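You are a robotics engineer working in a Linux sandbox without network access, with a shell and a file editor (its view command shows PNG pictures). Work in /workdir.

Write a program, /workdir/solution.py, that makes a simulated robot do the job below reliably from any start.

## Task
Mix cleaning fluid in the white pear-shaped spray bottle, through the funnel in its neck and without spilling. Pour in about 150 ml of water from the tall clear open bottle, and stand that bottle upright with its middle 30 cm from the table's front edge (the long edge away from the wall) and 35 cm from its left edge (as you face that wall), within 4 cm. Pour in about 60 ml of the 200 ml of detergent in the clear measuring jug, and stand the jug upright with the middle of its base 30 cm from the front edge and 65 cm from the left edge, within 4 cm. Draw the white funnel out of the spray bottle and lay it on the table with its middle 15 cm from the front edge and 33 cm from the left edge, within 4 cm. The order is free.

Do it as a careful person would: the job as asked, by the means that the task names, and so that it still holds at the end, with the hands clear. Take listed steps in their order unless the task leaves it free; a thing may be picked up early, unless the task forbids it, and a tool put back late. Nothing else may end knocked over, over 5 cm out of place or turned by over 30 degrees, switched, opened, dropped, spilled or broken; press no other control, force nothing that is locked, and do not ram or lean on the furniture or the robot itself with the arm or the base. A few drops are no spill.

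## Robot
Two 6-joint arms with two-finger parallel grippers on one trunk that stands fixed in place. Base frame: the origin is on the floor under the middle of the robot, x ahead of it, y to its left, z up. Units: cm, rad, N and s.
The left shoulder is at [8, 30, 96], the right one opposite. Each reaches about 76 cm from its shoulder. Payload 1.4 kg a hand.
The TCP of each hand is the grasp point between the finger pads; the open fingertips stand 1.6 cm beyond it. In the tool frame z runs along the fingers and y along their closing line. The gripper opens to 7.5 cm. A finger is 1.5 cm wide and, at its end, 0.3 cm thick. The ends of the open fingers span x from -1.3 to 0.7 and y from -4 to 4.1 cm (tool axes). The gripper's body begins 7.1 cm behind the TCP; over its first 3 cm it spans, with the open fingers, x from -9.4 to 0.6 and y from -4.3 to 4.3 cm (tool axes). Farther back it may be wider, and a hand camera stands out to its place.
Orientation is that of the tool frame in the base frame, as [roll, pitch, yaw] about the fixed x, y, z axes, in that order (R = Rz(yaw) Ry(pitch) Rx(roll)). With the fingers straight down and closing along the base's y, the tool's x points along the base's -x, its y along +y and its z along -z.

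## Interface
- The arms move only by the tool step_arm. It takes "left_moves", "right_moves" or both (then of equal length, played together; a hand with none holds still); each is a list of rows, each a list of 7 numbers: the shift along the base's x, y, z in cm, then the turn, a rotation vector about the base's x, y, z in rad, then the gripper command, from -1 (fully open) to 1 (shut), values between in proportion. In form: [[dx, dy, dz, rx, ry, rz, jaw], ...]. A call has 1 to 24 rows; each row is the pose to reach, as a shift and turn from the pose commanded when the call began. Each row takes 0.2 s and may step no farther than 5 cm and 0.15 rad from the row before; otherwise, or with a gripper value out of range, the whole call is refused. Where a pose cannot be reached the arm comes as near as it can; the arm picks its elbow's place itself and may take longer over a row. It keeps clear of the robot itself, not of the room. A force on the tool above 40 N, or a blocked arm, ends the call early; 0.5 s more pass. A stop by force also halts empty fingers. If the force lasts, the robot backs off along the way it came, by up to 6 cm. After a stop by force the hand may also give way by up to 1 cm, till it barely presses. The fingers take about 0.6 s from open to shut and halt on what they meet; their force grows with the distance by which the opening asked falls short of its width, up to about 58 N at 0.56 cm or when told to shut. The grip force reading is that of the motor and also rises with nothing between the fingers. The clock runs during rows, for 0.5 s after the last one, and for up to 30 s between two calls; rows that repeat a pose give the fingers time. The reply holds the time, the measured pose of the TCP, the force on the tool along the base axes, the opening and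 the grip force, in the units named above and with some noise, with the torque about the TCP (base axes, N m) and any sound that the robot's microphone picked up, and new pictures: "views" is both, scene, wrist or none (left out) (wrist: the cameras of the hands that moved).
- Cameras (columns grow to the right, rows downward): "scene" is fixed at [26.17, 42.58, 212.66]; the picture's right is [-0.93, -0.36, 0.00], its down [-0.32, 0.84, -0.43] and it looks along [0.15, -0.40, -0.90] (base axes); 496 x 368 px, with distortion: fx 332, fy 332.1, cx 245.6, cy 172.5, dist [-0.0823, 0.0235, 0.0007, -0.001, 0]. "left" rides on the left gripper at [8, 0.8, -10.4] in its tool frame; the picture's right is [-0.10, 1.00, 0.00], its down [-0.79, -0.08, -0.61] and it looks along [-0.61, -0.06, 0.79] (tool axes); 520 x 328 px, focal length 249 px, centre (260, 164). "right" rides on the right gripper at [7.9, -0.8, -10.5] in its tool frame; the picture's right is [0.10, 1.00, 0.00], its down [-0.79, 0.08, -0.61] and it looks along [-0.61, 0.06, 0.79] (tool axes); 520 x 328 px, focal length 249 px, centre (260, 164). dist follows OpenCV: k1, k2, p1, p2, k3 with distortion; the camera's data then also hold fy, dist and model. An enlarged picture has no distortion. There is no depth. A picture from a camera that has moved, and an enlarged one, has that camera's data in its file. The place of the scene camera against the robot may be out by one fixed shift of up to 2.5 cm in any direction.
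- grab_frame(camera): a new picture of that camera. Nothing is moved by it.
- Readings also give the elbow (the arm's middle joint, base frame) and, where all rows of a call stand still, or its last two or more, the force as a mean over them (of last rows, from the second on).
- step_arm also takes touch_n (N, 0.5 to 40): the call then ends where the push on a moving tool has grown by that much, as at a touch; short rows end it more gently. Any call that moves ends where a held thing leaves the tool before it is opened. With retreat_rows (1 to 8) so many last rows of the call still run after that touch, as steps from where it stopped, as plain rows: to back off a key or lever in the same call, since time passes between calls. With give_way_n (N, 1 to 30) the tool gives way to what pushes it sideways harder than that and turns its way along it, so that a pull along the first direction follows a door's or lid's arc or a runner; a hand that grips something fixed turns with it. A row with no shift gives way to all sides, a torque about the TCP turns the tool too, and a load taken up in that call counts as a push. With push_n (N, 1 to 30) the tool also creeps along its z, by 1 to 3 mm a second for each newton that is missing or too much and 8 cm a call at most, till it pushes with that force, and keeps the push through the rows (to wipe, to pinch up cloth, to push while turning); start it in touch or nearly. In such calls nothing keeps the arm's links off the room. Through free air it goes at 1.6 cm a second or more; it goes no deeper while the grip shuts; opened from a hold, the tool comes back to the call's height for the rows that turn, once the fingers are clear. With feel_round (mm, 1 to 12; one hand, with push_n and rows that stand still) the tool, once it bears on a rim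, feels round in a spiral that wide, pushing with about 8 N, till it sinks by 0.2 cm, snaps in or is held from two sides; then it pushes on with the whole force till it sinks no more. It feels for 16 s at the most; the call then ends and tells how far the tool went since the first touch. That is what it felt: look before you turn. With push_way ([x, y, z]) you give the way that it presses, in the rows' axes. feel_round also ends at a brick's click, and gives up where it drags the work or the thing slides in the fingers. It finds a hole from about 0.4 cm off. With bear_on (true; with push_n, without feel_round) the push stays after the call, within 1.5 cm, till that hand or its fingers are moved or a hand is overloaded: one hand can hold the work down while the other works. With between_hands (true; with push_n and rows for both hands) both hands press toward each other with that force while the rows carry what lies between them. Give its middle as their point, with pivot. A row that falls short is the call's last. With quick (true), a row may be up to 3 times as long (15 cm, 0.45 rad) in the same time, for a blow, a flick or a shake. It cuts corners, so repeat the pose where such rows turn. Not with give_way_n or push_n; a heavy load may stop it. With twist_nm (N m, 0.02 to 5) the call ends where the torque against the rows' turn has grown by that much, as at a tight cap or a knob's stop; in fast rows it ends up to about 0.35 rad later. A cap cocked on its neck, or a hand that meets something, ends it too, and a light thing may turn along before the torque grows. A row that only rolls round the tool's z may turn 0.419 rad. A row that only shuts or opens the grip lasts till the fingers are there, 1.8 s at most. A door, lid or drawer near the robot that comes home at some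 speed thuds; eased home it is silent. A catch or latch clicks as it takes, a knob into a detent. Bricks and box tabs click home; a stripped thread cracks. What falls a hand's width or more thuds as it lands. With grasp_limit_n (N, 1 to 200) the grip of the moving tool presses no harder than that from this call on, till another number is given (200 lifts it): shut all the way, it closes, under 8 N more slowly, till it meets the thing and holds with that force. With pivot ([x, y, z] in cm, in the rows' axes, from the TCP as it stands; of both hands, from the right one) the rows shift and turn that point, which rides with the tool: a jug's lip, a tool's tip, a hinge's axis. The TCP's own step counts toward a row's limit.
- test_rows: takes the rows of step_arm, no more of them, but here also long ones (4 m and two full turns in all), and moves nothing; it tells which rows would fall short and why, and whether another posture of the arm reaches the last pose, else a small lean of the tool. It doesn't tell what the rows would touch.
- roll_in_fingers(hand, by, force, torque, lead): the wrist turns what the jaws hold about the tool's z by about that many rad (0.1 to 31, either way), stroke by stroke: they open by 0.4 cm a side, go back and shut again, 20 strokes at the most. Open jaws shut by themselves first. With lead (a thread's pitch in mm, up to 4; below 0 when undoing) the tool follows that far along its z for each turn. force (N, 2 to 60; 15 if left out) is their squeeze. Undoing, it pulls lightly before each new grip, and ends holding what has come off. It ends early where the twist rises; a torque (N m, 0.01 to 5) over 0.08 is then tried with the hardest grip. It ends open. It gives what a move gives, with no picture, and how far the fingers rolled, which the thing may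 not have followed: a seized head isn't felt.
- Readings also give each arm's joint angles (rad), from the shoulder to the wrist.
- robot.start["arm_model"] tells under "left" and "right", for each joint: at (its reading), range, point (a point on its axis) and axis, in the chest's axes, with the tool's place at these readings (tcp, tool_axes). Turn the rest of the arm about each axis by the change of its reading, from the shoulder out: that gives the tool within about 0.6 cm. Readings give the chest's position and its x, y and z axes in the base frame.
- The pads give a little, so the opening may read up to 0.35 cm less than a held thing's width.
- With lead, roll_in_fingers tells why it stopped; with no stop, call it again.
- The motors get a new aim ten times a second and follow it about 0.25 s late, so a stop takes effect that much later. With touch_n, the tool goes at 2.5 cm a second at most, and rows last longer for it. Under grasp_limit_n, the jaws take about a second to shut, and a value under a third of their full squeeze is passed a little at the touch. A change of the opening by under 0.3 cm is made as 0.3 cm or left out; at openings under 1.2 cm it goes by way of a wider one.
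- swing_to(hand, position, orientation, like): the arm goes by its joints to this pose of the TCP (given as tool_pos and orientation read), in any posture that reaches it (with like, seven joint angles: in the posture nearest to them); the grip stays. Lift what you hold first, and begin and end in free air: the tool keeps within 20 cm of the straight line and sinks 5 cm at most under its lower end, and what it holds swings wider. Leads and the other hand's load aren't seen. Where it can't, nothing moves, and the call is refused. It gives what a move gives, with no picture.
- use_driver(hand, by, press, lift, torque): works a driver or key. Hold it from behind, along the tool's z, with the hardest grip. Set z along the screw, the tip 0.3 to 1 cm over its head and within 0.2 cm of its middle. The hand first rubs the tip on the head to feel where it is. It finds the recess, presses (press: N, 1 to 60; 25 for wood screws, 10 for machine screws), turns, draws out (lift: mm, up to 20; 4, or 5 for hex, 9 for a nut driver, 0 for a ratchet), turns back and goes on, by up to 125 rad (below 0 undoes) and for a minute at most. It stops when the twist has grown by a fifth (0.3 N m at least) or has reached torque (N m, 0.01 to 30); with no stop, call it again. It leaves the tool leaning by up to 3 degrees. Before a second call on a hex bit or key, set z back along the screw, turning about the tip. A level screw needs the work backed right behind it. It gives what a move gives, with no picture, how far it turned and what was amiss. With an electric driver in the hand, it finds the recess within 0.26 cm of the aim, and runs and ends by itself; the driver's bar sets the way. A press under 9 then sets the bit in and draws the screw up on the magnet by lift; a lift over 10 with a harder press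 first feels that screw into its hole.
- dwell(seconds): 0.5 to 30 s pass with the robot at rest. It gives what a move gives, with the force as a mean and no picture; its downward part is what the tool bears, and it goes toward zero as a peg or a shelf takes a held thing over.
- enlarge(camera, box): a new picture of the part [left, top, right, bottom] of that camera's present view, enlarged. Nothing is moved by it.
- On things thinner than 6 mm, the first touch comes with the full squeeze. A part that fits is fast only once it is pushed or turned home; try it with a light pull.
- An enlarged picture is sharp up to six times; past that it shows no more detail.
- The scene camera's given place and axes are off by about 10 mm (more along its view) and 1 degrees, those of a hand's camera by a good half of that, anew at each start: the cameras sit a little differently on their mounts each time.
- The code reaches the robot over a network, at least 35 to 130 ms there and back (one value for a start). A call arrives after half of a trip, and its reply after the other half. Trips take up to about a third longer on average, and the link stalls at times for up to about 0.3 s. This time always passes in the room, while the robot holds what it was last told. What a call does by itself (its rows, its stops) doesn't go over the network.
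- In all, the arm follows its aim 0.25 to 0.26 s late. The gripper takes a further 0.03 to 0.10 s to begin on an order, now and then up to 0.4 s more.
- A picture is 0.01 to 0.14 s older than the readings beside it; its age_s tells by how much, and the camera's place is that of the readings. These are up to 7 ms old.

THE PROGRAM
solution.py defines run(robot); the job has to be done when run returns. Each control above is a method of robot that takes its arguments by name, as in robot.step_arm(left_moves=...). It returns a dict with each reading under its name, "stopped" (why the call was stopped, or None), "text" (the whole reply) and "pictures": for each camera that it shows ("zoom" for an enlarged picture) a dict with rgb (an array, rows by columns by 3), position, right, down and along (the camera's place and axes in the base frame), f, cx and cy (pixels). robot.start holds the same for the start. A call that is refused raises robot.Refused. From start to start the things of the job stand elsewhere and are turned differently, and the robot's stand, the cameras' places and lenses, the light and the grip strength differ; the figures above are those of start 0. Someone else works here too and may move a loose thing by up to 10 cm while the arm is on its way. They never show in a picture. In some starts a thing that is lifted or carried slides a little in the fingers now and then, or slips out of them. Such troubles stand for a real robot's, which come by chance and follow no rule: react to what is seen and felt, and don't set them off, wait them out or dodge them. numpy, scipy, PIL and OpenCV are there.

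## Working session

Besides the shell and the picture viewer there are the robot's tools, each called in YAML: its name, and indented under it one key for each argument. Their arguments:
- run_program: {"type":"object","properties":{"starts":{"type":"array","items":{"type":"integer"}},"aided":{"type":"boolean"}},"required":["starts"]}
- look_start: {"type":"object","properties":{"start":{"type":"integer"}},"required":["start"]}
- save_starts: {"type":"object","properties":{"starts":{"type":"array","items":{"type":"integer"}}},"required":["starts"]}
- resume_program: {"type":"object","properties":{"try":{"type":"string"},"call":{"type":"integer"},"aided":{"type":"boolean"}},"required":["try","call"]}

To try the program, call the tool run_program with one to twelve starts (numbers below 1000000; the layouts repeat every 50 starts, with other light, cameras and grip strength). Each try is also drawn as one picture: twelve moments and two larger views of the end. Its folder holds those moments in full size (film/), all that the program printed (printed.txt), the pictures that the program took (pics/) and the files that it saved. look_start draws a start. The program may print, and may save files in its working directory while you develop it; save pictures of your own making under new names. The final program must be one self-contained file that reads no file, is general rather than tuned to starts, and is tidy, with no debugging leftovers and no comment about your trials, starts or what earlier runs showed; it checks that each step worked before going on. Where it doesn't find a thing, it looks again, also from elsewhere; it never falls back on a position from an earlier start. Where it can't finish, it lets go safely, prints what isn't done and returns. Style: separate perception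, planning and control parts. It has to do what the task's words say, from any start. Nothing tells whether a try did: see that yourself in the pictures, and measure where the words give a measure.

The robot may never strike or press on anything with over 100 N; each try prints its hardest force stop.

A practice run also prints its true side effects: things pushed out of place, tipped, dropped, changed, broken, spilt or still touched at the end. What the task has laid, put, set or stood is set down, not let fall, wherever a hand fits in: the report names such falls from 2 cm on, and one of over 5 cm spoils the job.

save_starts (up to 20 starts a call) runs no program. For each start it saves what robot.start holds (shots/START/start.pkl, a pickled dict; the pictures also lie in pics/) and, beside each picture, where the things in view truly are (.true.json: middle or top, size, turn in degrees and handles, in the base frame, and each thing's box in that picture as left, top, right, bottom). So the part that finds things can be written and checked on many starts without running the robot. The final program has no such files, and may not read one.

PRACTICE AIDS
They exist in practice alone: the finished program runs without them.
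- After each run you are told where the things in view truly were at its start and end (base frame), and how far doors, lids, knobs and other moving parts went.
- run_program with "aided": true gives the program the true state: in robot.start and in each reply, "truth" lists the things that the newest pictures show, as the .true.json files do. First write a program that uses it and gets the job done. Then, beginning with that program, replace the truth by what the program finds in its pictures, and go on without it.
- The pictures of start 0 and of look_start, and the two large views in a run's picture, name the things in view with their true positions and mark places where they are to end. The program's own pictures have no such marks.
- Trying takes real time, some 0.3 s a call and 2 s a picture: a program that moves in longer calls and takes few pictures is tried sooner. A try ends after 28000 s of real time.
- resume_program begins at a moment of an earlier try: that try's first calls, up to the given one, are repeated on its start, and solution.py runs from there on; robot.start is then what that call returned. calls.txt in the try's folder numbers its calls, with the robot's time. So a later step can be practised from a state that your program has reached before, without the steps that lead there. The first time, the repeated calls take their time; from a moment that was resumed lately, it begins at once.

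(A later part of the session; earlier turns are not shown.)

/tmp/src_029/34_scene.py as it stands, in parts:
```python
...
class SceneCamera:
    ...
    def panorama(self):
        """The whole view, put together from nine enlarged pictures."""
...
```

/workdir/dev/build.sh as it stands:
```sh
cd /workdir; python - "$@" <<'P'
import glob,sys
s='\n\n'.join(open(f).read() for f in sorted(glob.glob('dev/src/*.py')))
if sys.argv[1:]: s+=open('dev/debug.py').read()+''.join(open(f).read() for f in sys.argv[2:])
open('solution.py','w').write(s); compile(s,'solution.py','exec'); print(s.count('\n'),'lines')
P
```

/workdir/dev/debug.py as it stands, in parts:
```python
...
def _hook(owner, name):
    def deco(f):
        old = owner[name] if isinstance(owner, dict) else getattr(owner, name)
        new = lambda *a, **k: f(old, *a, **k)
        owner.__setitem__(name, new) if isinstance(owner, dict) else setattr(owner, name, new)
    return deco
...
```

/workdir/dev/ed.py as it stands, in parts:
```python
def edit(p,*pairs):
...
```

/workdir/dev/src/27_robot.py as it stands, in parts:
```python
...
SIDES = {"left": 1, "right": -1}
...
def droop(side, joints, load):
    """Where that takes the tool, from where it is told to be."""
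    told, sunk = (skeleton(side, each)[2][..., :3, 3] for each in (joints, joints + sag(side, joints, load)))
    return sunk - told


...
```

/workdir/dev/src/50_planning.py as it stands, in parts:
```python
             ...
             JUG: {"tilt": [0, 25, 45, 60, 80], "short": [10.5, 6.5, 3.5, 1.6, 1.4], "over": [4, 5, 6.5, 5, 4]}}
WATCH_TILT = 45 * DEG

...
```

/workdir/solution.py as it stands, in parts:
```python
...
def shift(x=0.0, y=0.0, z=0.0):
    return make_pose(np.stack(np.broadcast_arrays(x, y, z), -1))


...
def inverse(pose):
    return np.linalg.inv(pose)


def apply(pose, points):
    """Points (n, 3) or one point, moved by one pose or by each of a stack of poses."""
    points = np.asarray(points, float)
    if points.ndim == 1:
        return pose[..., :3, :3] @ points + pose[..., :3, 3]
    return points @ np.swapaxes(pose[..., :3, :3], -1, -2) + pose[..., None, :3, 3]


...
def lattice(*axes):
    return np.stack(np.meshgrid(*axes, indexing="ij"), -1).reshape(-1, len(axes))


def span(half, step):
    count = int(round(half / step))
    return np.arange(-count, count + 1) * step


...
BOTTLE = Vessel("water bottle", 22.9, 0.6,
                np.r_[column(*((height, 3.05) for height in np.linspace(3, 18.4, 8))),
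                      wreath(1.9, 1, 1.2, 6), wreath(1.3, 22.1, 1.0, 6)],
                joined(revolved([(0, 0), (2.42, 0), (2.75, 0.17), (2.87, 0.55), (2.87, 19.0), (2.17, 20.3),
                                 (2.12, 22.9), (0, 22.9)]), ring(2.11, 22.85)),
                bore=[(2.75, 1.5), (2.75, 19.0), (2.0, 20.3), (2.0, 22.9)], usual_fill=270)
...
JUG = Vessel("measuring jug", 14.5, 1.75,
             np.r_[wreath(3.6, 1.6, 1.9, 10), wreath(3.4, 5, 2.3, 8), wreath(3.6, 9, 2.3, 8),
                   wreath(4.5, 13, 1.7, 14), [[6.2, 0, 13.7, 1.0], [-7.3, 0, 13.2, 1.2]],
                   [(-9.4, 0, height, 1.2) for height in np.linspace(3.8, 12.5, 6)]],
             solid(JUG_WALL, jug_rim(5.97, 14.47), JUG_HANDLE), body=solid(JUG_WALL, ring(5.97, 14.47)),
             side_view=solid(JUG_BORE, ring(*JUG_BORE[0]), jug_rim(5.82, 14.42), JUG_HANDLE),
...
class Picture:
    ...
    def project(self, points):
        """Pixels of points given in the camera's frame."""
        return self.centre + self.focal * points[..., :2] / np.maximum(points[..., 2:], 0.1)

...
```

```bash
cd /workdir/dev && cat src/20_shapes.py src/25_things.py; awk 'length>120{print FILENAME":"FNR": "length}' src/*.py
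```

```text
# ----------------------------------------------------------------------------------------------
# Models: outlines of the things
#
# An outline is a function from the eye's place to the points and tangents of the edges seen from
# there, all in the thing's own frame: the origin lies under its axis and z points up.
# ----------------------------------------------------------------------------------------------

SPACING = 0.35


def curve(points, spacing=SPACING):
    """An edge that is seen from everywhere."""
    points = resample(points, spacing)
    tangents = unit(np.gradient(points, axis=0))
    return lambda eye: (points, tangents)


def ring(radius, height):
    return curve(radius * heading(np.linspace(0, 2 * np.pi, 90)) + height * UP)


def revolved(profile):
    """The silhouette of a solid of revolution, whose profile lists (radius, height) from below."""
    fine = ndimage.gaussian_filter1d(resample(profile, 0.01), 8, axis=0, mode="nearest")[30:-30]
    radius, height = fine.T
    inward, outward = unit(np.gradient(fine, axis=0)).T

    def outline(eye):
        cosine = (radius + inward * (eye[2] - height) / np.maximum(outward, 1e-6)) / np.hypot(*eye[:2])
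        seen = np.abs(cosine) < 1
        angle = np.arccos(np.clip(cosine, -1, 1))
        steps = np.hypot(0.01, radius * np.gradient(angle)) * seen
        picks = np.unique(np.searchsorted(np.cumsum(steps), np.arange(SPACING / 2, steps.sum(), SPACING)))
        radial = heading(bearing(eye) + np.r_[angle[picks], -angle[picks]])
        picks = np.r_[picks, picks]
        points = radius[picks, None] * radial + height[picks, None] * UP
        return points, unit(np.cross(outward[picks, None] * radial - inward[picks, None] * UP, eye - points))

    return outline


def solid(profile, *details):
    """An opaque solid of revolution, and as much of the details as it does not hide."""
    whole = joined(revolved(profile), *details)
    radius, height = np.transpose(profile)

    def outline(eye):
        points, tangents = whole(eye)
        probes = points + np.arange(1.0, 22.0)[:, None, None] * unit(eye - points)
        walls = np.interp(probes[..., 2], height, radius, left=0, right=0)
        clear = (np.hypot(probes[..., 0], probes[..., 1]) > walls - 0.1).all(0)
        return points[clear], tangents[clear]

    return outline


def near_side(rings):
    """Every other point of level rings, less their far side where that is seen too flat to be told from the near one."""
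    def outline(eye):
        points, tangents = rings(eye)
        kept = (dot(points * [1, 1, 0], eye - points) > 0) | (unit(eye - points)[:, 2] > 0.2)
        return points[kept][::2], tangents[kept][::2]

    return outline


def bent_bar(path, thickness, width):
    """The silhouette of an oval bar along a path of (x, z) points; its width lies along y."""
    path = ndimage.gaussian_filter1d(resample(path, SPACING), 1, axis=0, mode="nearest")
    middle = np.insert(path, 1, 0, axis=1)
    along = unit(np.gradient(middle, axis=0))
    wide = np.array([0, width / 2, 0])
    thick = np.cross(along, [0, thickness / 2, 0])

    def outline(eye):
        side = unit(np.cross(along, eye - middle))
        share = unit(np.stack([(side * thick).sum(1), side @ wide], -1))
        reach = share[:, :1] * thick + share[:, 1:] * wide
        return np.r_[middle + reach, middle - reach], np.r_[along, along]

    return outline


def joined(*outlines):
    return lambda eye: tuple(map(np.concatenate, zip(*(outline(eye) for outline in outlines))))
def jug_rim(radius, height):
    """The jug's rim with its spout, which points along x."""
    angle = np.linspace(-np.pi, np.pi, 361)
    return curve((radius + spout_bulge(angle))[:, None] * heading(angle) + height * UP)


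def spout_bulge(angle):
    """How far the jug's rim stands out at this angle from its spout."""
    return np.interp(np.abs(angle) / DEG, [0, 4, 8, 14, 20, 28, 36], [1.22, 1.14, 0.96, 0.61, 0.29, 0.07, 0])


def funnel_rim(height):
    """The funnel's rim with its tab, which points along x."""
    tab = np.r_[[[4.75, -1, 0]], [5.72, 0, 0] + 0.96 * heading(np.linspace(-1.8, 1.8, 20)), [[4.75, 1, 0]]]
    return joined(curve(4.87 * heading(np.linspace(0.25, 2 * np.pi - 0.25, 80)) + height * UP),
                  curve(tab + height * UP, 0.2))


def funnel_band(height):
    """The two edges of the band under the funnel's rim."""
    return near_side(joined(ring(4.85, height), ring(4.62, height - 1.07)))


def column(*levels):
    """Balls (x, y, z, radius) on the axis, from (height, radius) pairs."""
    return np.array([(0, 0, height, radius) for height, radius in levels], float)


def wreath(distance, height, radius, count):
    centres = distance * heading(np.arange(count) * 2 * np.pi / count) + height * UP
    return np.c_[centres, np.full(count, radius)]


def place_balls(pose, balls):
    centres = apply(pose, balls[:, :3])
    return np.concatenate([centres, np.broadcast_to(balls[:, 3:], centres[..., :1].shape)], -1)


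class Thing:
    """What is known of a thing beforehand: its outline, its weight, and balls that fill it, for keeping clear."""

    def __init__(self, name, height, weight, balls, outline, body=None, side_view=None, rests=(np.eye(4),)):
        self.name = name
        self.middle = height / 2 * UP
        self.weight = weight
        self.usual_load = np.r_[self.middle, weight]
        self.balls = balls
        self.outline = outline
        self.round = body is None
        self.body = body or outline             # the part of the outline that is the same all round
        self.side_view = side_view or outline   # the edges that show best from near by, against the wall
        self.rests = rests                      # the poses in which it may be found on the table

    def load(self, volume=0.0, tilt=0.0):
        """Its centre of gravity and its weight."""
        return self.usual_load


class Vessel(Thing):
    """A thing that is poured from, over a lip on its +x side."""

    CELL = 0.25

    def __init__(self, *traits, bore, usual_fill, **views):
        super().__init__(*traits, **views)
        self.usual_fill = usual_fill
        self.usual_load = np.r_[self.middle, self.weight + LIQUID_WEIGHT * usual_fill]
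        self.bore = np.array(bore, float)       # (inner radius, height) from the floor up to the lip
        self.lip = np.insert(self.bore[-1], 1, 0)
        heights = np.arange(self.bore[0, 1] + self.CELL / 2, self.lip[2], self.CELL)
        cells = lattice(span(6, self.CELL), span(6, self.CELL), heights)
        shares = np.clip((self.radius_at(cells[:, 2]) - np.hypot(cells[:, 0], cells[:, 1])) / self.CELL + 0.5, 0, 1)
        self.cells, self.volumes = cells[shares > 0], shares[shares > 0] * self.CELL ** 3

    def radius_at(self, heights):
        return np.interp(heights, self.bore[:, 1], self.bore[:, 0])

    def waterlines(self, levels, up):
        """For each level, measured along up: the loop in which that surface meets the wall and the floor."""
        around, levels = heading(np.arange(0, 360, 4) * DEG), np.reshape(levels, (-1, 1))
        radii = self.bore[0, 0]
        for _ in range(3):
            heights = np.maximum((levels - radii * (around @ up)) / up[2], self.bore[0, 1])
            radii = self.radius_at(heights)
        points = radii[..., None] * around + heights[..., None] * UP
        slope = up * [1, 1, 0]
        return points - (points @ up - levels)[..., None] * slope / max(slope @ slope, 0.01)

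    def volume_under(self, level, up):
        """What the vessel holds up to this level; up is given in its own frame."""
        return float(self.volumes @ np.clip((level - self.cells @ up) / self.CELL + 0.5, 0, 1))

    def capacity(self, tilt):
        """What stays in at this tilt toward the lip."""
        up = turn(y=tilt)[2, :3]
        return self.volume_under(self.lip @ up, up)

    def tilt_keeping(self, volume):
        """The tilt toward the lip at which just this much stays in."""
        tilts = np.arange(100, 10, -2) * DEG
        return float(np.interp(volume, [self.capacity(tilt) for tilt in tilts], tilts))

    def filled(self, volume, up):
        """The cells that this much liquid fills, from the lowest to the highest."""
        order = np.argsort(self.cells @ up)
        return self.cells[order[:np.searchsorted(np.cumsum(self.volumes[order]), volume) + 1]]

    def load(self, volume=0.0, tilt=0.0):
        liquid = LIQUID_WEIGHT * volume
        centre = self.filled(volume, turn(y=tilt)[2, :3]).mean(0)
        return np.r_[(self.weight * self.middle + liquid * centre) / (self.weight + liquid), self.weight + liquid]


LIQUID_WEIGHT = 0.0099  # N / ml
TABLE_HEIGHT = 92.0
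LIFT = 3.5              # things are carried this high over the table
TABLE_DEPTH, TABLE_WIDTH, TABLE_THICKNESS = 81.3, 119.4, 1.6

FUNNEL_SEAT = 12.6      # height of the funnel's tip in the spray bottle
FUNNEL_HEIGHT = 9.7
FUNNEL_MIDDLE = (0.95, 0, FUNNEL_HEIGHT / 2)
FUNNEL_CONE = [(1.0, 3.95), (4.58, 8.5), (4.7, 9.55)]
FUNNEL_BALLS = np.r_[column((0.6, 0.7), (2, 0.8), (3.4, 1.1), (5.5, 2.0)), wreath(2.3, 7.3, 1.4, 8),
                     wreath(3.9, 8.8, 1.1, 16), [[5.8, 0, 9.3, 0.9]]]
FUNNEL_LYING = shift(-4.4, 0, 0.45) @ turn(y=65 * DEG)
FUNNEL_UPTURNED = shift(z=FUNNEL_HEIGHT) @ turn(x=np.pi)
FUNNEL_WALL = [(0, 0), (0.5, 0), (0.76, 3.2)] + FUNNEL_CONE
FUNNEL = Thing("funnel", FUNNEL_HEIGHT, 0.2, FUNNEL_BALLS, solid(FUNNEL_WALL, funnel_rim(FUNNEL_HEIGHT)),
               body=solid(FUNNEL_WALL, ring(4.87, FUNNEL_HEIGHT)),
               side_view=solid(FUNNEL_WALL, funnel_band(FUNNEL_HEIGHT)),
               rests=[*turn(z=np.arange(0, 360, 15) * DEG) @ FUNNEL_LYING, FUNNEL_UPTURNED])

PEAR = [(0, 0), (4.22, 0), (4.89, 0.5), (5.25, 1.2), (5.4, 2.2), (5.32, 3.5), (4.68, 6), (3.57, 9), (2.35, 12),
        (1.76, 13.5), (1.33, 14.2), (1.33, 16.5)]
BARE_SPRAYER = Thing("spray bottle", 16.5, 0.5, column((3, 5.6), (7, 4.3), (10, 3.2), (12.8, 2.2), (15.3, 1.7)),
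                     solid(PEAR, ring(1.3, 16.5)))
SPRAYER_WALL = PEAR + [(radius, height + FUNNEL_SEAT) for radius, height in FUNNEL_CONE]
SPRAYER_TOP = FUNNEL_SEAT + FUNNEL_HEIGHT
SPRAYER = Thing("spray bottle with the funnel", SPRAYER_TOP, 0.7,
                np.r_[BARE_SPRAYER.balls, place_balls(shift(z=FUNNEL_SEAT), FUNNEL_BALLS)],
                solid(SPRAYER_WALL, funnel_rim(SPRAYER_TOP)), body=solid(SPRAYER_WALL, ring(4.87, SPRAYER_TOP)),
                side_view=solid(SPRAYER_WALL, funnel_band(SPRAYER_TOP)))

BOTTLE_NECK = 21.3
BOTTLE = Vessel("water bottle", 22.9, 0.6,
                np.r_[column(*((height, 3.05) for height in np.linspace(3, 18.4, 8))),
                      wreath(1.9, 1, 1.2, 6), wreath(1.3, 22.1, 1.0, 6)],
                joined(revolved([(0, 0), (2.42, 0), (2.75, 0.17), (2.87, 0.55), (2.87, 19.0), (2.17, 20.3),
                                 (2.12, 22.9), (0, 22.9)]), ring(2.11, 22.85)),
                bore=[(2.75, 1.5), (2.75, 19.0), (2.0, 20.3), (2.0, 22.9)], usual_fill=270)

JUG_WALL = [(0, 0), (4.75, 0), (5.05, 0.35), (5.95, 14.2)]
JUG_BORE = [(4.78, 0.45), (5.76, 14.4)]
JUG_HANDLE = bent_bar([(-6.2, 13.22), (-7.8, 13.33), (-8.5, 13.2), (-9.1, 12.8), (-9.5, 12.2), (-9.63, 11.5),
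                       (-9.3, 3.4)], 1.05, 2.25)
JUG = Vessel("measuring jug", 14.5, 1.75,
             np.r_[wreath(3.6, 1.6, 1.9, 10), wreath(3.4, 5, 2.3, 8), wreath(3.6, 9, 2.3, 8),
                   wreath(4.5, 13, 1.7, 14), [[6.2, 0, 13.7, 1.0], [-7.3, 0, 13.2, 1.2]],
                   [(-9.4, 0, height, 1.2) for height in np.linspace(3.8, 12.5, 6)]],
             solid(JUG_WALL, jug_rim(5.97, 14.47), JUG_HANDLE), body=solid(JUG_WALL, ring(5.97, 14.47)),
             side_view=solid(JUG_BORE, ring(*JUG_BORE[0]), jug_rim(5.82, 14.42), JUG_HANDLE),
             bore=JUG_BORE, usual_fill=200)


def table_outline(eye):
    """The table's silhouette. Its frame lies at the front left corner of the top; x points to the wall."""
    corners = np.array([(0, 0, 0), (0, -TABLE_WIDTH, 0), (TABLE_DEPTH, -TABLE_WIDTH, 0), (TABLE_DEPTH, 0, 0)])
    edges = []
    for start, end in zip(corners, np.roll(corners, -1, 0)):
        along = unit(end - start)
        drop = TABLE_THICKNESS * UP * (np.cross(along, UP) @ (eye - start) > 0)
        edges.append(curve([start + 5 * along - drop, end - 5 * along - drop], 1.0))
    return joined(*edges)(eye)


def standing(places):
    """The pose(s) of a thing upright on the table, from (x, y, yaw)."""
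    x, y, yaw = np.moveaxis(np.asarray(places, float), -1, 0)
    return shift(x, y, TABLE_HEIGHT) @ turn(z=yaw)
src/20_shapes.py:58: 121
src/27_robot.py:7: 122
src/34_scene.py:85: 121
src/38_world.py:101: 122
src/50_planning.py:115: 121
src/50_planning.py:194: 122
src/50_planning.py:335: 121
src/60_control.py:141: 121
```

```bash
cd /workdir/dev && grep -n "doubted" src/*.py; awk 'length>120{print FILENAME":"FNR": "$0}' src/*.py; ls ../runs | tail -3
```

```text
src/38_world.py:24:        self.doubted = False                    # whether the first look from a hand has been put off once
src/38_world.py:156:        if not (tied or confirmed or self.doubted):     # the first look cannot tell a moved thing from a bias
src/38_world.py:157:            self.doubted = True
src/20_shapes.py:58:     """Every other point of level rings, less their far side where that is seen too flat to be told from the near one."""
src/27_robot.py:7: FINGER_EDGE = [(-3.86, 0, -3), (-0.65, 0, 1.62), (0.6, 0, 1.6), (0.6, 0.26, 1.6), (0.63, 0.72, -1.13), (0.78, 2.11, -4.8)]
src/34_scene.py:85:         pixels = panorama.project(apply(inverse(self.pose), cells[:, None] + lattice(span(1, 0.25), span(1, 0.25), [0])))
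src/38_world.py:101:                        np.zeros(6), [0.35, 0.35, 0.6] + [2 * DEG] * 3, (7, 5, 3, 2)) for lower in shift(z=-drops) @ place]
src/50_planning.py:115: POUR_WAYS = {BOTTLE: {"tilt": [0, 25, 45, 58, 72, 90], "short": [11, 6.5, 3, 1.5, 1, 1], "over": [6, 8, 9, 7, 4.5, 3.5]},
src/50_planning.py:194:     """The hand leans the bottle till its camera, which looks up at the water's surface, sees the table mirrored there."""
src/50_planning.py:335:     eyes = lattice(np.arange(14, 48, 5.0), target[1] + SIDES[watcher.side] * np.arange(0, 50, 5.0), [104, 109, 114, 119])
src/60_control.py:141:         """Whether only friction shows in the force, and the tool is between its command and this far under its droop."""
034_start60
034_start63
034_start66
```

```bash
cd /workdir/dev && python - <<'P'
from ed import edit
edit('20_shapes.py',('less their far side where that is seen too flat to be told from the near one.','less their far side where it is seen too flat to tell from the near one.'))
edit('27_robot.py',('(0.63, 0.72, -1.13), (0.78, 2.11, -4.8)]','(0.63, 0.72, -1.13),\n               (0.78, 2.11, -4.8)]'))
edit('34_scene.py',('''        pixels = panorama.project(apply(inverse(self.pose), cells[:, None] + lattice(span(1, 0.25), span(1, 0.25), [0])))
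''','''        points = cells[:, None] + lattice(span(1, 0.25), span(1, 0.25), [0])
        pixels = panorama.project(apply(inverse(self.pose), points))
'''))
edit('38_world.py',('''(7, 5, 3, 2)) for lower in shift(z=-drops) @ place]''','''(7, 5, 3, 2))
                for lower in shift(z=-drops) @ place]'''))
edit('50_planning.py',(('POUR_WAYS = {','WATCH_TILT'),'''POUR_WAYS = {
    BOTTLE: {"tilt": [0, 25, 45, 58, 72, 90], "short": [11, 6.5, 3, 1.5, 1, 1], "over": [6, 8, 9, 7, 4.5, 3.5]},
    JUG: {"tilt": [0, 25, 45, 60, 80], "short": [10.5, 6.5, 3.5, 1.6, 1.4], "over": [4, 5, 6.5, 5, 4]},
}
'''),
('''"""The hand leans the bottle till its camera, which looks up at the water's surface, sees the table mirrored there."""''','''"""The hand leans the bottle till its camera, looking up at the water's surface, sees the table mirrored there."""'''),
('''    eyes = lattice(np.arange(14, 48, 5.0), target[1] + SIDES[watcher.side] * np.arange(0, 50, 5.0), [104, 109, 114, 119])
''','''    eyes = lattice(range(14, 48, 5), target[1] + SIDES[watcher.side] * np.arange(0, 50, 5), range(104, 120, 5))
'''))
edit('60_control.py',('''"""Whether only friction shows in the force, and the tool is between its command and this far under its droop."""''','''"""Whether the force is only friction's, and the tool is between its command and this far under its droop."""'''))
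P
awk 'length>120{print FILENAME":"FNR": "length}' src/*.py; cd ..; bash dev/build.sh; python -m pyflakes solution.py 2>&1 | head; python - <<'P'
import re
s=open('/workdir/solution.py').read()
names=set(re.findall(r'^\s*(?:def|class) (\w+)',s,re.M))|set(re.findall(r'^\s*([A-Z_]{3,}) =',s,re.M))
print([n for n in names if len(re.findall(r'\b'+n+r'\b',s))<2])
print(re.findall(r'truth|open\(|pickle|debug',s))
P
bash dev/build.sh dev dev/x_move.py
```

```text
2209 lines
python3.13: No module named pyflakes
[]
[]
2387 lines
```

run_program:
  starts: [54,69,72]
  aided: true

```text
start 54: the program ran to its end; ended at 309 s after 280 calls; force stops 0; side effects: none; picture: runs/035_start54/film.png
truly, at the start (base frame, cm): water bottle middle [55.0, 19.2, 103.4], turned -164.0 degrees; spray bottle middle [55.0, -1.9, 100.2], turned -1.0 degrees; brown table top [74.5, -15.0, 92.0], turned -90.0 degrees; measuring jug middle [52.8, -36.6, 99.2], turned 96.0 degrees; funnel middle [54.1, -1.9, 109.4], turned -1.0 degrees; spray head middle [65.3, -42.0, 93.5], turned to -0.0 degrees (shut 0.0, open 360.0)
truly, at the end (base frame, cm): water bottle middle [63.7, 9.6, 103.4], turned 176.0 degrees; spray bottle middle [55.1, -1.9, 100.2], turned -2.0 degrees; brown table top [74.5, -15.0, 92.0], turned -90.0 degrees; measuring jug middle [63.1, -18.8, 99.2], turned 136.0 degrees; funnel middle [49.5, 11.6, 94.2], turned 47.0 degrees; spray head middle [65.3, -42.0, 93.5], turned to -0.0 degrees (shut 0.0, open 360.0); spray head collar middle [68.1, -39.6, 93.8], turned 130.0 degrees; spray nozzle middle [67.7, -46.2, 93.0], turned to 90.0 degrees (shut 0.0, open 180.0)
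truly, parts that move: spray head turns from 0 (shut) to 360 (open) degrees: -0 at the start, -0 to -0 on the way, -0 at the end; spray nozzle turns from 0 (shut) to 180 (open) degrees: 90 at the start, 90 to 90 on the way, 90 at the end; spray head trigger turns from 0 (shut) to 20 (open) degrees: -0 at the start, -0 to -0 on the way, -0 at the end; dip tube turns from 0 (shut) to 60 (open) degrees: -0 at the start, -0 to -0 on the way, -0 at the end; dip tube turns from 0 (shut) to 60 (open) degrees: -0.4 at the start, -0.4 to -0.4 on the way, -0.4 at the end; dip tube turns from 0 (shut) to 60 (open) degrees: -0.4 at the start, -0.4 to -0.4 on the way, -0.4 at the end; dip tube turns from 0 (shut) to 60 (open) degrees: 0 at the start, 0 to 0 on the way, 0 at the end; dip tube turns from 0 (shut) to 60 (open) degrees: -0 at the start, -0 to -0 on the way, -0 at the end
inject W [-3.1  9.5  0. ]
Trying again, as the water bottle has moved.
inject pourW [-4.8 -3.   0. ]
inject J [1.6 5.8 0. ]
Trying again, as the measuring jug has moved.
inject pourJ [-8.5  1.8  0. ]
inject draw [-1.9  5.6  0. ]
Trying again, as the spray bottle with the funnel has moved.
Poured about 150 ml of water.
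Poured about 60 ml of detergent.
All done.

start 69: the program ran to its end; ended at 305 s after 274 calls; force stops 0; side effects: none; picture: runs/035_start69/film.png
truly, at the start (base frame, cm): water bottle middle [55.0, 14.0, 103.4], turned -90.0 degrees; spray bottle middle [55.0, -0.5, 100.2], turned -91.0 degrees; brown table top [74.5, -15.0, 92.0], turned -90.0 degrees; measuring jug middle [43.1, -21.3, 99.2], turned -83.0 degrees; funnel middle [55.0, 0.4, 109.4], turned -91.0 degrees; spray head middle [65.3, -42.0, 93.5], turned to -0.0 degrees (shut 0.0, open 360.0)
truly, at the end (base frame, cm): water bottle middle [64.6, 9.6, 103.4], turned -121.0 degrees; spray bottle middle [55.0, -0.5, 100.2], turned -92.0 degrees; brown table top [74.5, -15.0, 92.0], turned -90.0 degrees; measuring jug middle [63.1, -22.1, 99.2], turned -117.0 degrees; funnel middle [49.7, 10.1, 94.5], turned -39.0 degrees; spray head middle [65.3, -42.0, 93.5], turned to -0.0 degrees (shut 0.0, open 360.0); spray head collar middle [68.1, -39.6, 93.8], turned 130.0 degrees
truly, parts that move: spray head turns from 0 (shut) to 360 (open) degrees: -0 at the start, -0 to -0 on the way, -0 at the end; spray nozzle turns from 0 (shut) to 180 (open) degrees: 90 at the start, 90 to 90 on the way, 90 at the end; spray head trigger turns from 0 (shut) to 20 (open) degrees: -0 at the start, -0 to -0 on the way, -0 at the end
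inject W [-6.1 -1.7  0. ]
Trying again, as the water bottle has moved.
inject pourW [-2.6 -3.8  0. ]
inject J [ 2.9 -3.   0. ]
Trying again, as the measuring jug has moved.
inject pourJ [-4.8 -6.8  0. ]
inject draw [-3.8  2.1  0. ]
Trying again, as the spray bottle with the funnel has moved.
Poured about 150 ml of water.
Poured about 60 ml of detergent.
All done.

start 72: the program ran to its end; ended at 464 s after 417 calls; force stops 0; side effects: none; picture: runs/035_start72/film.png
truly, at the start (base frame, cm): water bottle middle [55.5, 16.1, 103.4], turned 104.0 degrees; spray bottle middle [55.0, -9.0, 100.2], turned -90.0 degrees; brown table top [74.5, -20.0, 92.0], turned -90.0 degrees; measuring jug middle [50.0, -35.6, 99.2], turned 172.0 degrees; funnel middle [55.0, -8.1, 109.4], turned -90.0 degrees; spray head middle [65.3, -47.0, 93.5], turned to -0.0 degrees (shut 0.0, open 360.0)
truly, at the end (base frame, cm): water bottle middle [63.6, 4.7, 103.4], turned 79.0 degrees; spray bottle middle [55.0, -8.6, 100.2], turned -87.0 degrees; brown table top [74.5, -20.0, 92.0], turned -90.0 degrees; measuring jug middle [64.9, -27.1, 99.2], turned -72.0 degrees; funnel middle [50.5, 7.8, 95.1], turned -171.0 degrees; spray head middle [65.3, -47.0, 93.5], turned to -0.0 degrees (shut 0.0, open 360.0); spray head collar middle [68.1, -44.6, 93.8], turned 130.0 degrees
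truly, parts that move: spray head turns from 0 (shut) to 360 (open) degrees: -0 at the start, -0 to -0 on the way, -0 at the end; spray head trigger turns from 0 (shut) to 20 (open) degrees: -0 at the start, -0 to -0 on the way, -0 at the end; spray nozzle turns from 0 (shut) to 180 (open) degrees: 90 at the start, 90 to 90 on the way, 90 at the end
inject W [-5.5  8.   0. ]
Trying again, as the water bottle has moved.
inject pourW [-2.7 -8.9  0. ]
Trying again, as the water bottle slid in the fingers.
inject J [-0.1  6.3  0. ]
Trying again, as the measuring jug has moved.
inject pourJ [-6.6  7.3  0. ]
Trying again, as the spray bottle with the funnel is not where it was.
inject draw [-8.9  3.9  0. ]
Trying again, as the spray bottle with the funnel has moved.
Poured about 150 ml of water.
Poured about 60 ml of detergent.
All done.
```

```bash
cd /workdir && grep -v -E "TRUESLIDE|weak scene|  move|lead|sprang|gauge yaws" runs/035_start72/debug.txt | sed -n '8,90p' | cut -c1-150; cat > dev/x_first.py <<'P'

_once = []
@_hook(globals(), "plan_vessel")
def _(old, world, vessel, *a):
    if not _once: _once.append(1); world.places[vessel] = shift(-2.06, -7.97) @ world.places[vessel]
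    return old(world, vessel, *a)
@_hook(Pour, "run")
def _(old, self):
    print("bias", self.arm.bias.round(2)); raise RuntimeError("end of test")
P
bash dev/build.sh dev dev/x_first.py
```

```text
 14.8   scene: W q0.71 [ 21.47 -23.7 ] yaw 0 MOVED [ 5.5 -8.   0. ] [0.  0.  2.9] #1
 14.8   scene: W q0.71 [ 21.47 -23.7 ] yaw 0 MOVED [ 5.5 -8.   0. ] [0.  0.  2.9] #2
 14.8 TROUBLE the water bottle has moved
 18.2 plan handle the water bottle left cost 3.3 [ 58.   15.6 103.7] az-15 pitch11
 21.5 sight left W #3 q0.78/0.78/0.43 surprise 1.62 bias [ 1.6 -0.6 -0.3] [ 3.7  0.8 -0.2]
 24.6 sight left W #4 q0.76/0.76/0.75 surprise 0.26 bias [ 1.6 -0.8 -0.3] [ 4.   1.1 -0.3]
 30.1 sight left W #5 q0.86/0.86/0.44 surprise 0.89 bias [ 2.  -0.3 -0.5] [ 4.6  0.7 -0.2]
 33.3 sight left W #6 q0.86/0.86/0.85 surprise 0.13 bias [ 2.  -0.3 -0.6] [ 4.6  0.4 -0.2]
 39.4 shut left W 5.57 [ 58.1  15.5 103.7] az-15 pitch11 off [-0.1 -0.1  0. ] [ 0.1  0.1 -0.1] trim [ 0.3 -0.2  0.1] [-0.3 -0.1 -0.1]
 42.2 drop 0.5 foot believed 94.1 true [93.8, 116.9] #7
 42.2 INJECT pourW [-2.7  -8.95  0.  ]
 50.6 stance [24. 12.] eye [ 24. -46. 114.]
 54.7   scene: S q0.90 [ 20.94 -48.63] yaw 89 MOVED [ 2.7  9.  -0. ] [  0.    0.  -19.6] #9
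 54.7   scene: S q0.90 [ 20.94 -48.63] yaw 89 MOVED [ 2.7  9.  -0. ] [  0.    0.  -19.6] #10
 54.7 TROUBLE the spray bottle with the funnel has moved
 64.3 stance [24. 12.] eye [ 39. -42. 114.]
 70.0 sight right S #11 q0.75/0.77/0.23 surprise 1.00 bias [ 1.9 -0.1  0.5] [0.9 1.  0.3]
 70.0 watch W #12 q0.75/0.77/0.33 in tool [5.5 0.6 0.9] [-0.4 -1.7  2.1] tilt 1.6/3 err [-0.1 -0.1  5.8]
 70.0 HOLD [ 0.  -0.   5.5] [0. 0. 0.] tilt 1.6/3 err [-0.1 -0.3  0.2]
 75.3 let go left [ 45.2 -15.6 109.5] az-55 pitch9 miss [-0.1 -0.5  0.6] [-1.4 -0.2 -0.5] trim [ 0. -0.  0.] [-0. -0. -0.] [92.0, 115.2]
 78.7 TROUBLE the water bottle slid in the fingers
 88.1 INJECT J [-0.15  6.31  0.  ]
 88.1 plan handle the measuring jug right cost 4.6 [ 49.5 -34.1 105.2] az-38 pitch34
 92.5   scene: J q0.92 [ 17.38 -75.3 ] yaw -7 MOVED [ 0.1 -6.3  0. ] [ 0.   0.  -0.3] #14
 92.5   scene: J q0.92 [ 17.38 -75.3 ] yaw -7 MOVED [ 0.1 -6.3  0. ] [ 0.   0.  -0.3] #15
 92.5   scene: W q0.65 [  9.71 -54.66] yaw 35 MOVED [ 0.7 -0.7  0. ] [0. 0. 0.] #16
 92.5 TROUBLE the measuring jug has moved
 96.2 plan handle the measuring jug right cost 4.5 [ 49.6 -40.4 105.2] az-39 pitch34
100.7 sight right J #17 q0.66/0.66/0.54 surprise 0.93 bias [ 1.9 -0.4  0.2] [ 1.4 -1.6 -0.2]
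103.4 sight right J #18 q0.63/0.63/0.63 surprise 0.11 bias [ 1.8 -0.4  0.1] [ 1.6 -1.8 -0.3]
107.5 sight right J #19 q0.66/0.66/0.58 surprise 0.50 bias [1.7 0.  0.2] [ 1.6 -1.4 -0.3]
110.0 sight right J #20 q0.62/0.62/0.61 surprise 0.16 bias [1.6 0.1 0.2] [ 1.6 -1.2 -0.3]
115.2 shut right J 0.66 [ 49.7 -40.4 105.2] az-38 pitch34 off [0.1 0.  0. ] [ 0.  -0.   0.8] trim [ 0.1 -0.1 -0.5] [0.1 0.6 0.5]
118.0 drop -0.0 foot believed 95.6 true [95.4, 110.3] #21
129.9 let go right [ 57.5 -40.9 105.7] az28 pitch34 miss [-0.2  0.   0.8] [-0.4 -1.   0.1] trim [-0.1  0.   0.5] [-0.3 -0.9  0.4] [91.7, 107.1]
133.8   scene: J q0.85 [ 19.57 -75.45] yaw 59 MOVED [ 0.6 -0.1  0. ] [0. 0. 0.] #22
133.8 plan handle the measuring jug right cost 1.0 [ 50.7 -44.3 100.7] az-30 pitch19
137.8 sight right J #23 q0.76/0.76/0.59 surprise 0.46 bias [ 1.8 -0.2  0.1] [ 1.6 -1.6 -0.5]
141.3 sight right J #24 q0.79/0.79/0.79 surprise 0.22 bias [ 1.8 -0.1  0.2] [ 1.7 -1.9 -0.4]
147.9 shut right J 0.97 [ 50.3 -43.9 100.8] az-34 pitch19 off [ 0.1 -0.2  0.1] [-0.2 -0.6 -0.1] trim [ 0.3 -0.1  0.6] [-0.1 -0.9 -0.2]
151.0 drop -0.3 foot believed 94.3 true [93.6, 109.3] #25
151.0 INJECT pourJ [-6.61  7.33  0.  ]
155.8 stance [120.  -6.] eye [ 14.  -7. 119.]
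160.4 sight left S #29 q0.47/0.40/0.00 surprise 6.81 bias [ 2.3  1.2 -1.8] [13.1  0.3  1.3]
160.4 TROUBLE the left hand does not see the measuring jug
160.4   failed fit #30 q0.33/0.33/0.00
167.7 TROUBLE the spray bottle with the funnel has moved
180.9 stance [112.  -6.] eye [ 19.   2. 119.]
185.1 TROUBLE the spray bottle with the funnel is not where it was
193.0   scene: S q0.78 [ 21.01 -48.51] yaw 3 MOVED [ 1.1 -5.5  0. ] [  0.    0.  -89.4] #40
193.0   scene: S q0.78 [ 21.01 -48.51] yaw 3 MOVED [ 1.1 -5.5  0. ] [  0.    0.  -89.4] #41
193.0 TROUBLE the spray bottle with the funnel has moved
198.1 stance [96. -6.] eye [ 24.  -5. 119.]
202.8 TROUBLE the spray bottle with the funnel is not where it was
218.5 let go right [ 54.1 -45.3 100.9] az-10 pitch19 miss [0.1 0.  0.5] [ 0.  -0.6 -0.2] trim [ 0. -0.  0.] [-0. -0. -0.] [91.8, 107.1]
225.1 plan handle the water bottle left cost 1.5 [ 46.1 -15.6 103.7] az-44 pitch11
229.6 sight left W #43 q0.78/0.78/0.35 surprise 1.66 bias [ 1.9 -0.3 -0.3] [ 6.1 -0.9 -0.7]
231.9 sight left W #44 q0.80/0.80/0.80 surprise 0.28 bias [ 1.7 -0.4 -0.3] [ 6.  -0.9 -0.8]
236.0 sight left W #45 q0.82/0.82/0.71 surprise 0.56 bias [ 2.1 -0.4 -0.5] [ 6.2 -1.3 -0.7]
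240.0 sight left W #46 q0.83/0.83/0.83 surprise 0.28 bias [ 2.3 -0.3 -0.7] [ 6.  -1.5 -0.6]
246.2 shut left W 5.63 [ 46.2 -15.6 103.7] az-44 pitch11 off [-0.1  0.   0. ] [-0.3 -0.  -0.4] trim [ 0.1 -0.1 -0.2] [ 0.4  0.4 -0.3]
249.0 drop 0.2 foot believed 93.6 true [93.2, 116.3] #47
255.3 stance [-112.  -12.] eye [ 34. -23. 119.]
259.8 sight right S #48 q0.84/0.69/0.27 surprise 1.74 bias [ 1.8 -0.7  0.2] [ 1.3  1.3 -1. ]
259.8 watch W #49 q0.82/0.85/0.10 in tool [-0.2  0.4 -0.5] [0.  0.1 0. ] tilt 1.3/2 err [ 0.2 -0.5 -0.2]
265.8 watch W #51 q0.81/0.82/0.48 in tool [-0.4  0.1 -0.3] [ 0.2  0.5 -1.1] tilt 44.6/43 err [ 0.3  0.  -0.3]
274.2 GAUGE W #52 276.5 c0.90 expected 270
274.2 watch W #53 q0.84/0.85/0.19 in tool [ 0.4  0.7 -0.1] [ 0.3  0.5 -1.5] tilt 2.4/2 err [ 0.1 -0.4  0.3]
278.8 watch W #55 q0.79/0.80/0.80 in tool [-0.   0.1 -0.1] [ 0.1 -0.8 -0.3] tilt 44.5/44 err [ 0.2 -0.1 -0. ]
278.8 DOSE fill 276.5 c0.90
302.3 watch W #57 q0.76/0.78/0.76 in tool [-0.2 -0.2 -0.1] [-0.  -0.8  0.1] tilt 45.6/45 err [0.3 0.1 0.1]
310.6 GAUGE W #58 273.3 c0.91 expected 218
310.6 watch W #59 q0.84/0.80/0.37 in tool [ 0.3  0.6 -0.2] [ 0.2 -0.5 -0.7] tilt 2.2/3 err [ 0.1 -0.5  0.4]
315.4 watch W #61 q0.78/0.81/0.81 in tool [-0.1  0.  -0.2] [ 0.1 -0.7 -0.4] tilt 44.5/44 err [ 0.2 -0.1  0. ]
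315.4 DOSE aimed 79.8 tilt 79.7/79 err [0.2 0.3 0.1] left 273.3 c0.91 poured 3.2 lag 1.7
333.7 let go left [ 66.5   4.1 103.5] az-40 pitch11 miss [-0.  -0.   0.1] [0.3 0.2 0.1] trim [ 0.2 -0.   0.6] [-0.1 -1.1  0. ] [92.0, 115.1]
341.0 plan handle the measuring jug right cost 0.9 [ 54.7 -45.9 100.7] az-5 pitch19
343.8 sight right J #62 q0.72/0.72/0.11 surprise 0.86 bias [ 1.8 -0.2  0.3] [ 1.4 -0.6 -0.5]
346.8 sight right J #63 q0.72/0.72/0.71 surprise 0.05 bias [ 1.8 -0.2  0.3] [ 1.3 -0.8 -0.4]
350.2 sight right J #64 q0.77/0.77/0.75 surprise 0.22 bias [ 1.7 -0.3  0.2] [ 2.3 -0.3 -0.5]
357.3 shut right J 0.97 [ 55.  -45.8 100.9] az-4 pitch19 off [ 0.1 -0.2  0.2] [-0.8 -0.4  0.4] trim [0.5 0.  0.7] [-0.6 -1.3  0.2]
360.3 drop 0.1 foot believed 94.6 true [94.1, 109.5] #65
363.8 stance [88. -6.] eye [ 24.  -5. 114.]
2370 lines
```

run_program:
  starts: [54]
  aided: true

```text
start 54: the program ran to its end; ended at 41 s after 69 calls; force stops 0; side effects: water bottle is still touched; picture: runs/036_start54/film.png
truly, at the start (base frame, cm): water bottle middle [55.0, 19.2, 103.4], turned -164.0 degrees; spray bottle middle [55.0, -1.9, 100.2], turned -1.0 degrees; brown table top [74.5, -15.0, 92.0], turned -90.0 degrees; measuring jug middle [52.8, -36.6, 99.2], turned 96.0 degrees; funnel middle [54.1, -1.9, 109.4], turned -1.0 degrees; spray head middle [65.3, -42.0, 93.5], turned to -0.0 degrees (shut 0.0, open 360.0)
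truly, at the end (base frame, cm): water bottle middle [54.9, 19.0, 105.7], turned -164.0 degrees; spray bottle middle [55.0, -1.9, 100.2], turned -1.0 degrees; brown table top [74.5, -15.0, 92.0], turned -90.0 degrees; measuring jug middle [52.8, -36.6, 99.2], turned 96.0 degrees; funnel middle [54.1, -1.9, 109.4], turned -1.0 degrees; paper tissue middle [87.4, 22.9, 96.9], its own corners [[85.9, 28.6, 101.4], [85.9, 28.6, 92.4], [93.4, 23.2, 92.4], [93.4, 23.2, 101.4]], 7% lying open; mesh cup middle [88.8, 24.7, 97.6], turned -90.0 degrees; paper tissue middle [90.7, 24.5, 101.4], its own corners [[86.1, 27.5, 92.4], [84.2, 25.3, 97.7], [96.0, 20.8, 109.9], [94.3, 29.0, 109.6]], 51% lying open; paper tissue middle [91.2, 23.0, 101.4], its own corners [[87.0, 29.2, 93.8], [84.1, 23.8, 93.5], [92.7, 17.2, 110.7], [97.7, 24.0, 110.3]], 52% lying open; paper tissue middle [91.3, 24.1, 101.5], its own corners [[86.1, 28.8, 93.2], [84.1, 24.5, 94.8], [95.1, 18.7, 110.4], [96.8, 27.0, 110.5]], 52% lying open; spray head middle [65.3, -42.0, 93.5], turned to -0.0 degrees (shut 0.0, open 360.0); spray head collar middle [68.1, -39.6, 93.8], turned 130.0 degrees; spray nozzle middle [67.7, -46.2, 93.0], turned to 90.0 degrees (shut 0.0, open 180.0)
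truly, parts that move: spray head turns from 0 (shut) to 360 (open) degrees: -0 at the start, -0 to -0 on the way, -0 at the end; spray nozzle turns from 0 (shut) to 180 (open) degrees: 90 at the start, 90 to 90 on the way, 90 at the end
Trying again, as the scene camera does not show the water bottle where it was.
bias [ 1.84  0.14 -0.17 -0.05  0.02  0.01]
CRASH   new = lambda *a, **k: f(old, *a, **k)
                          ~^^^^^^^^^^^^^^
  File "solution.py", line 2370, in _
    print("bias", self.arm.bias.round(2)); raise RuntimeError("end of test")
                                           ^^^^^^^^^^^^^^^^^^^^^^^^^^^^^^^^^
RuntimeError: end of test
```

```bash
cd /workdir && bash dev/build.sh dev && cp -r dev/src /tmp/src_037
```

```text
2361 lines
```

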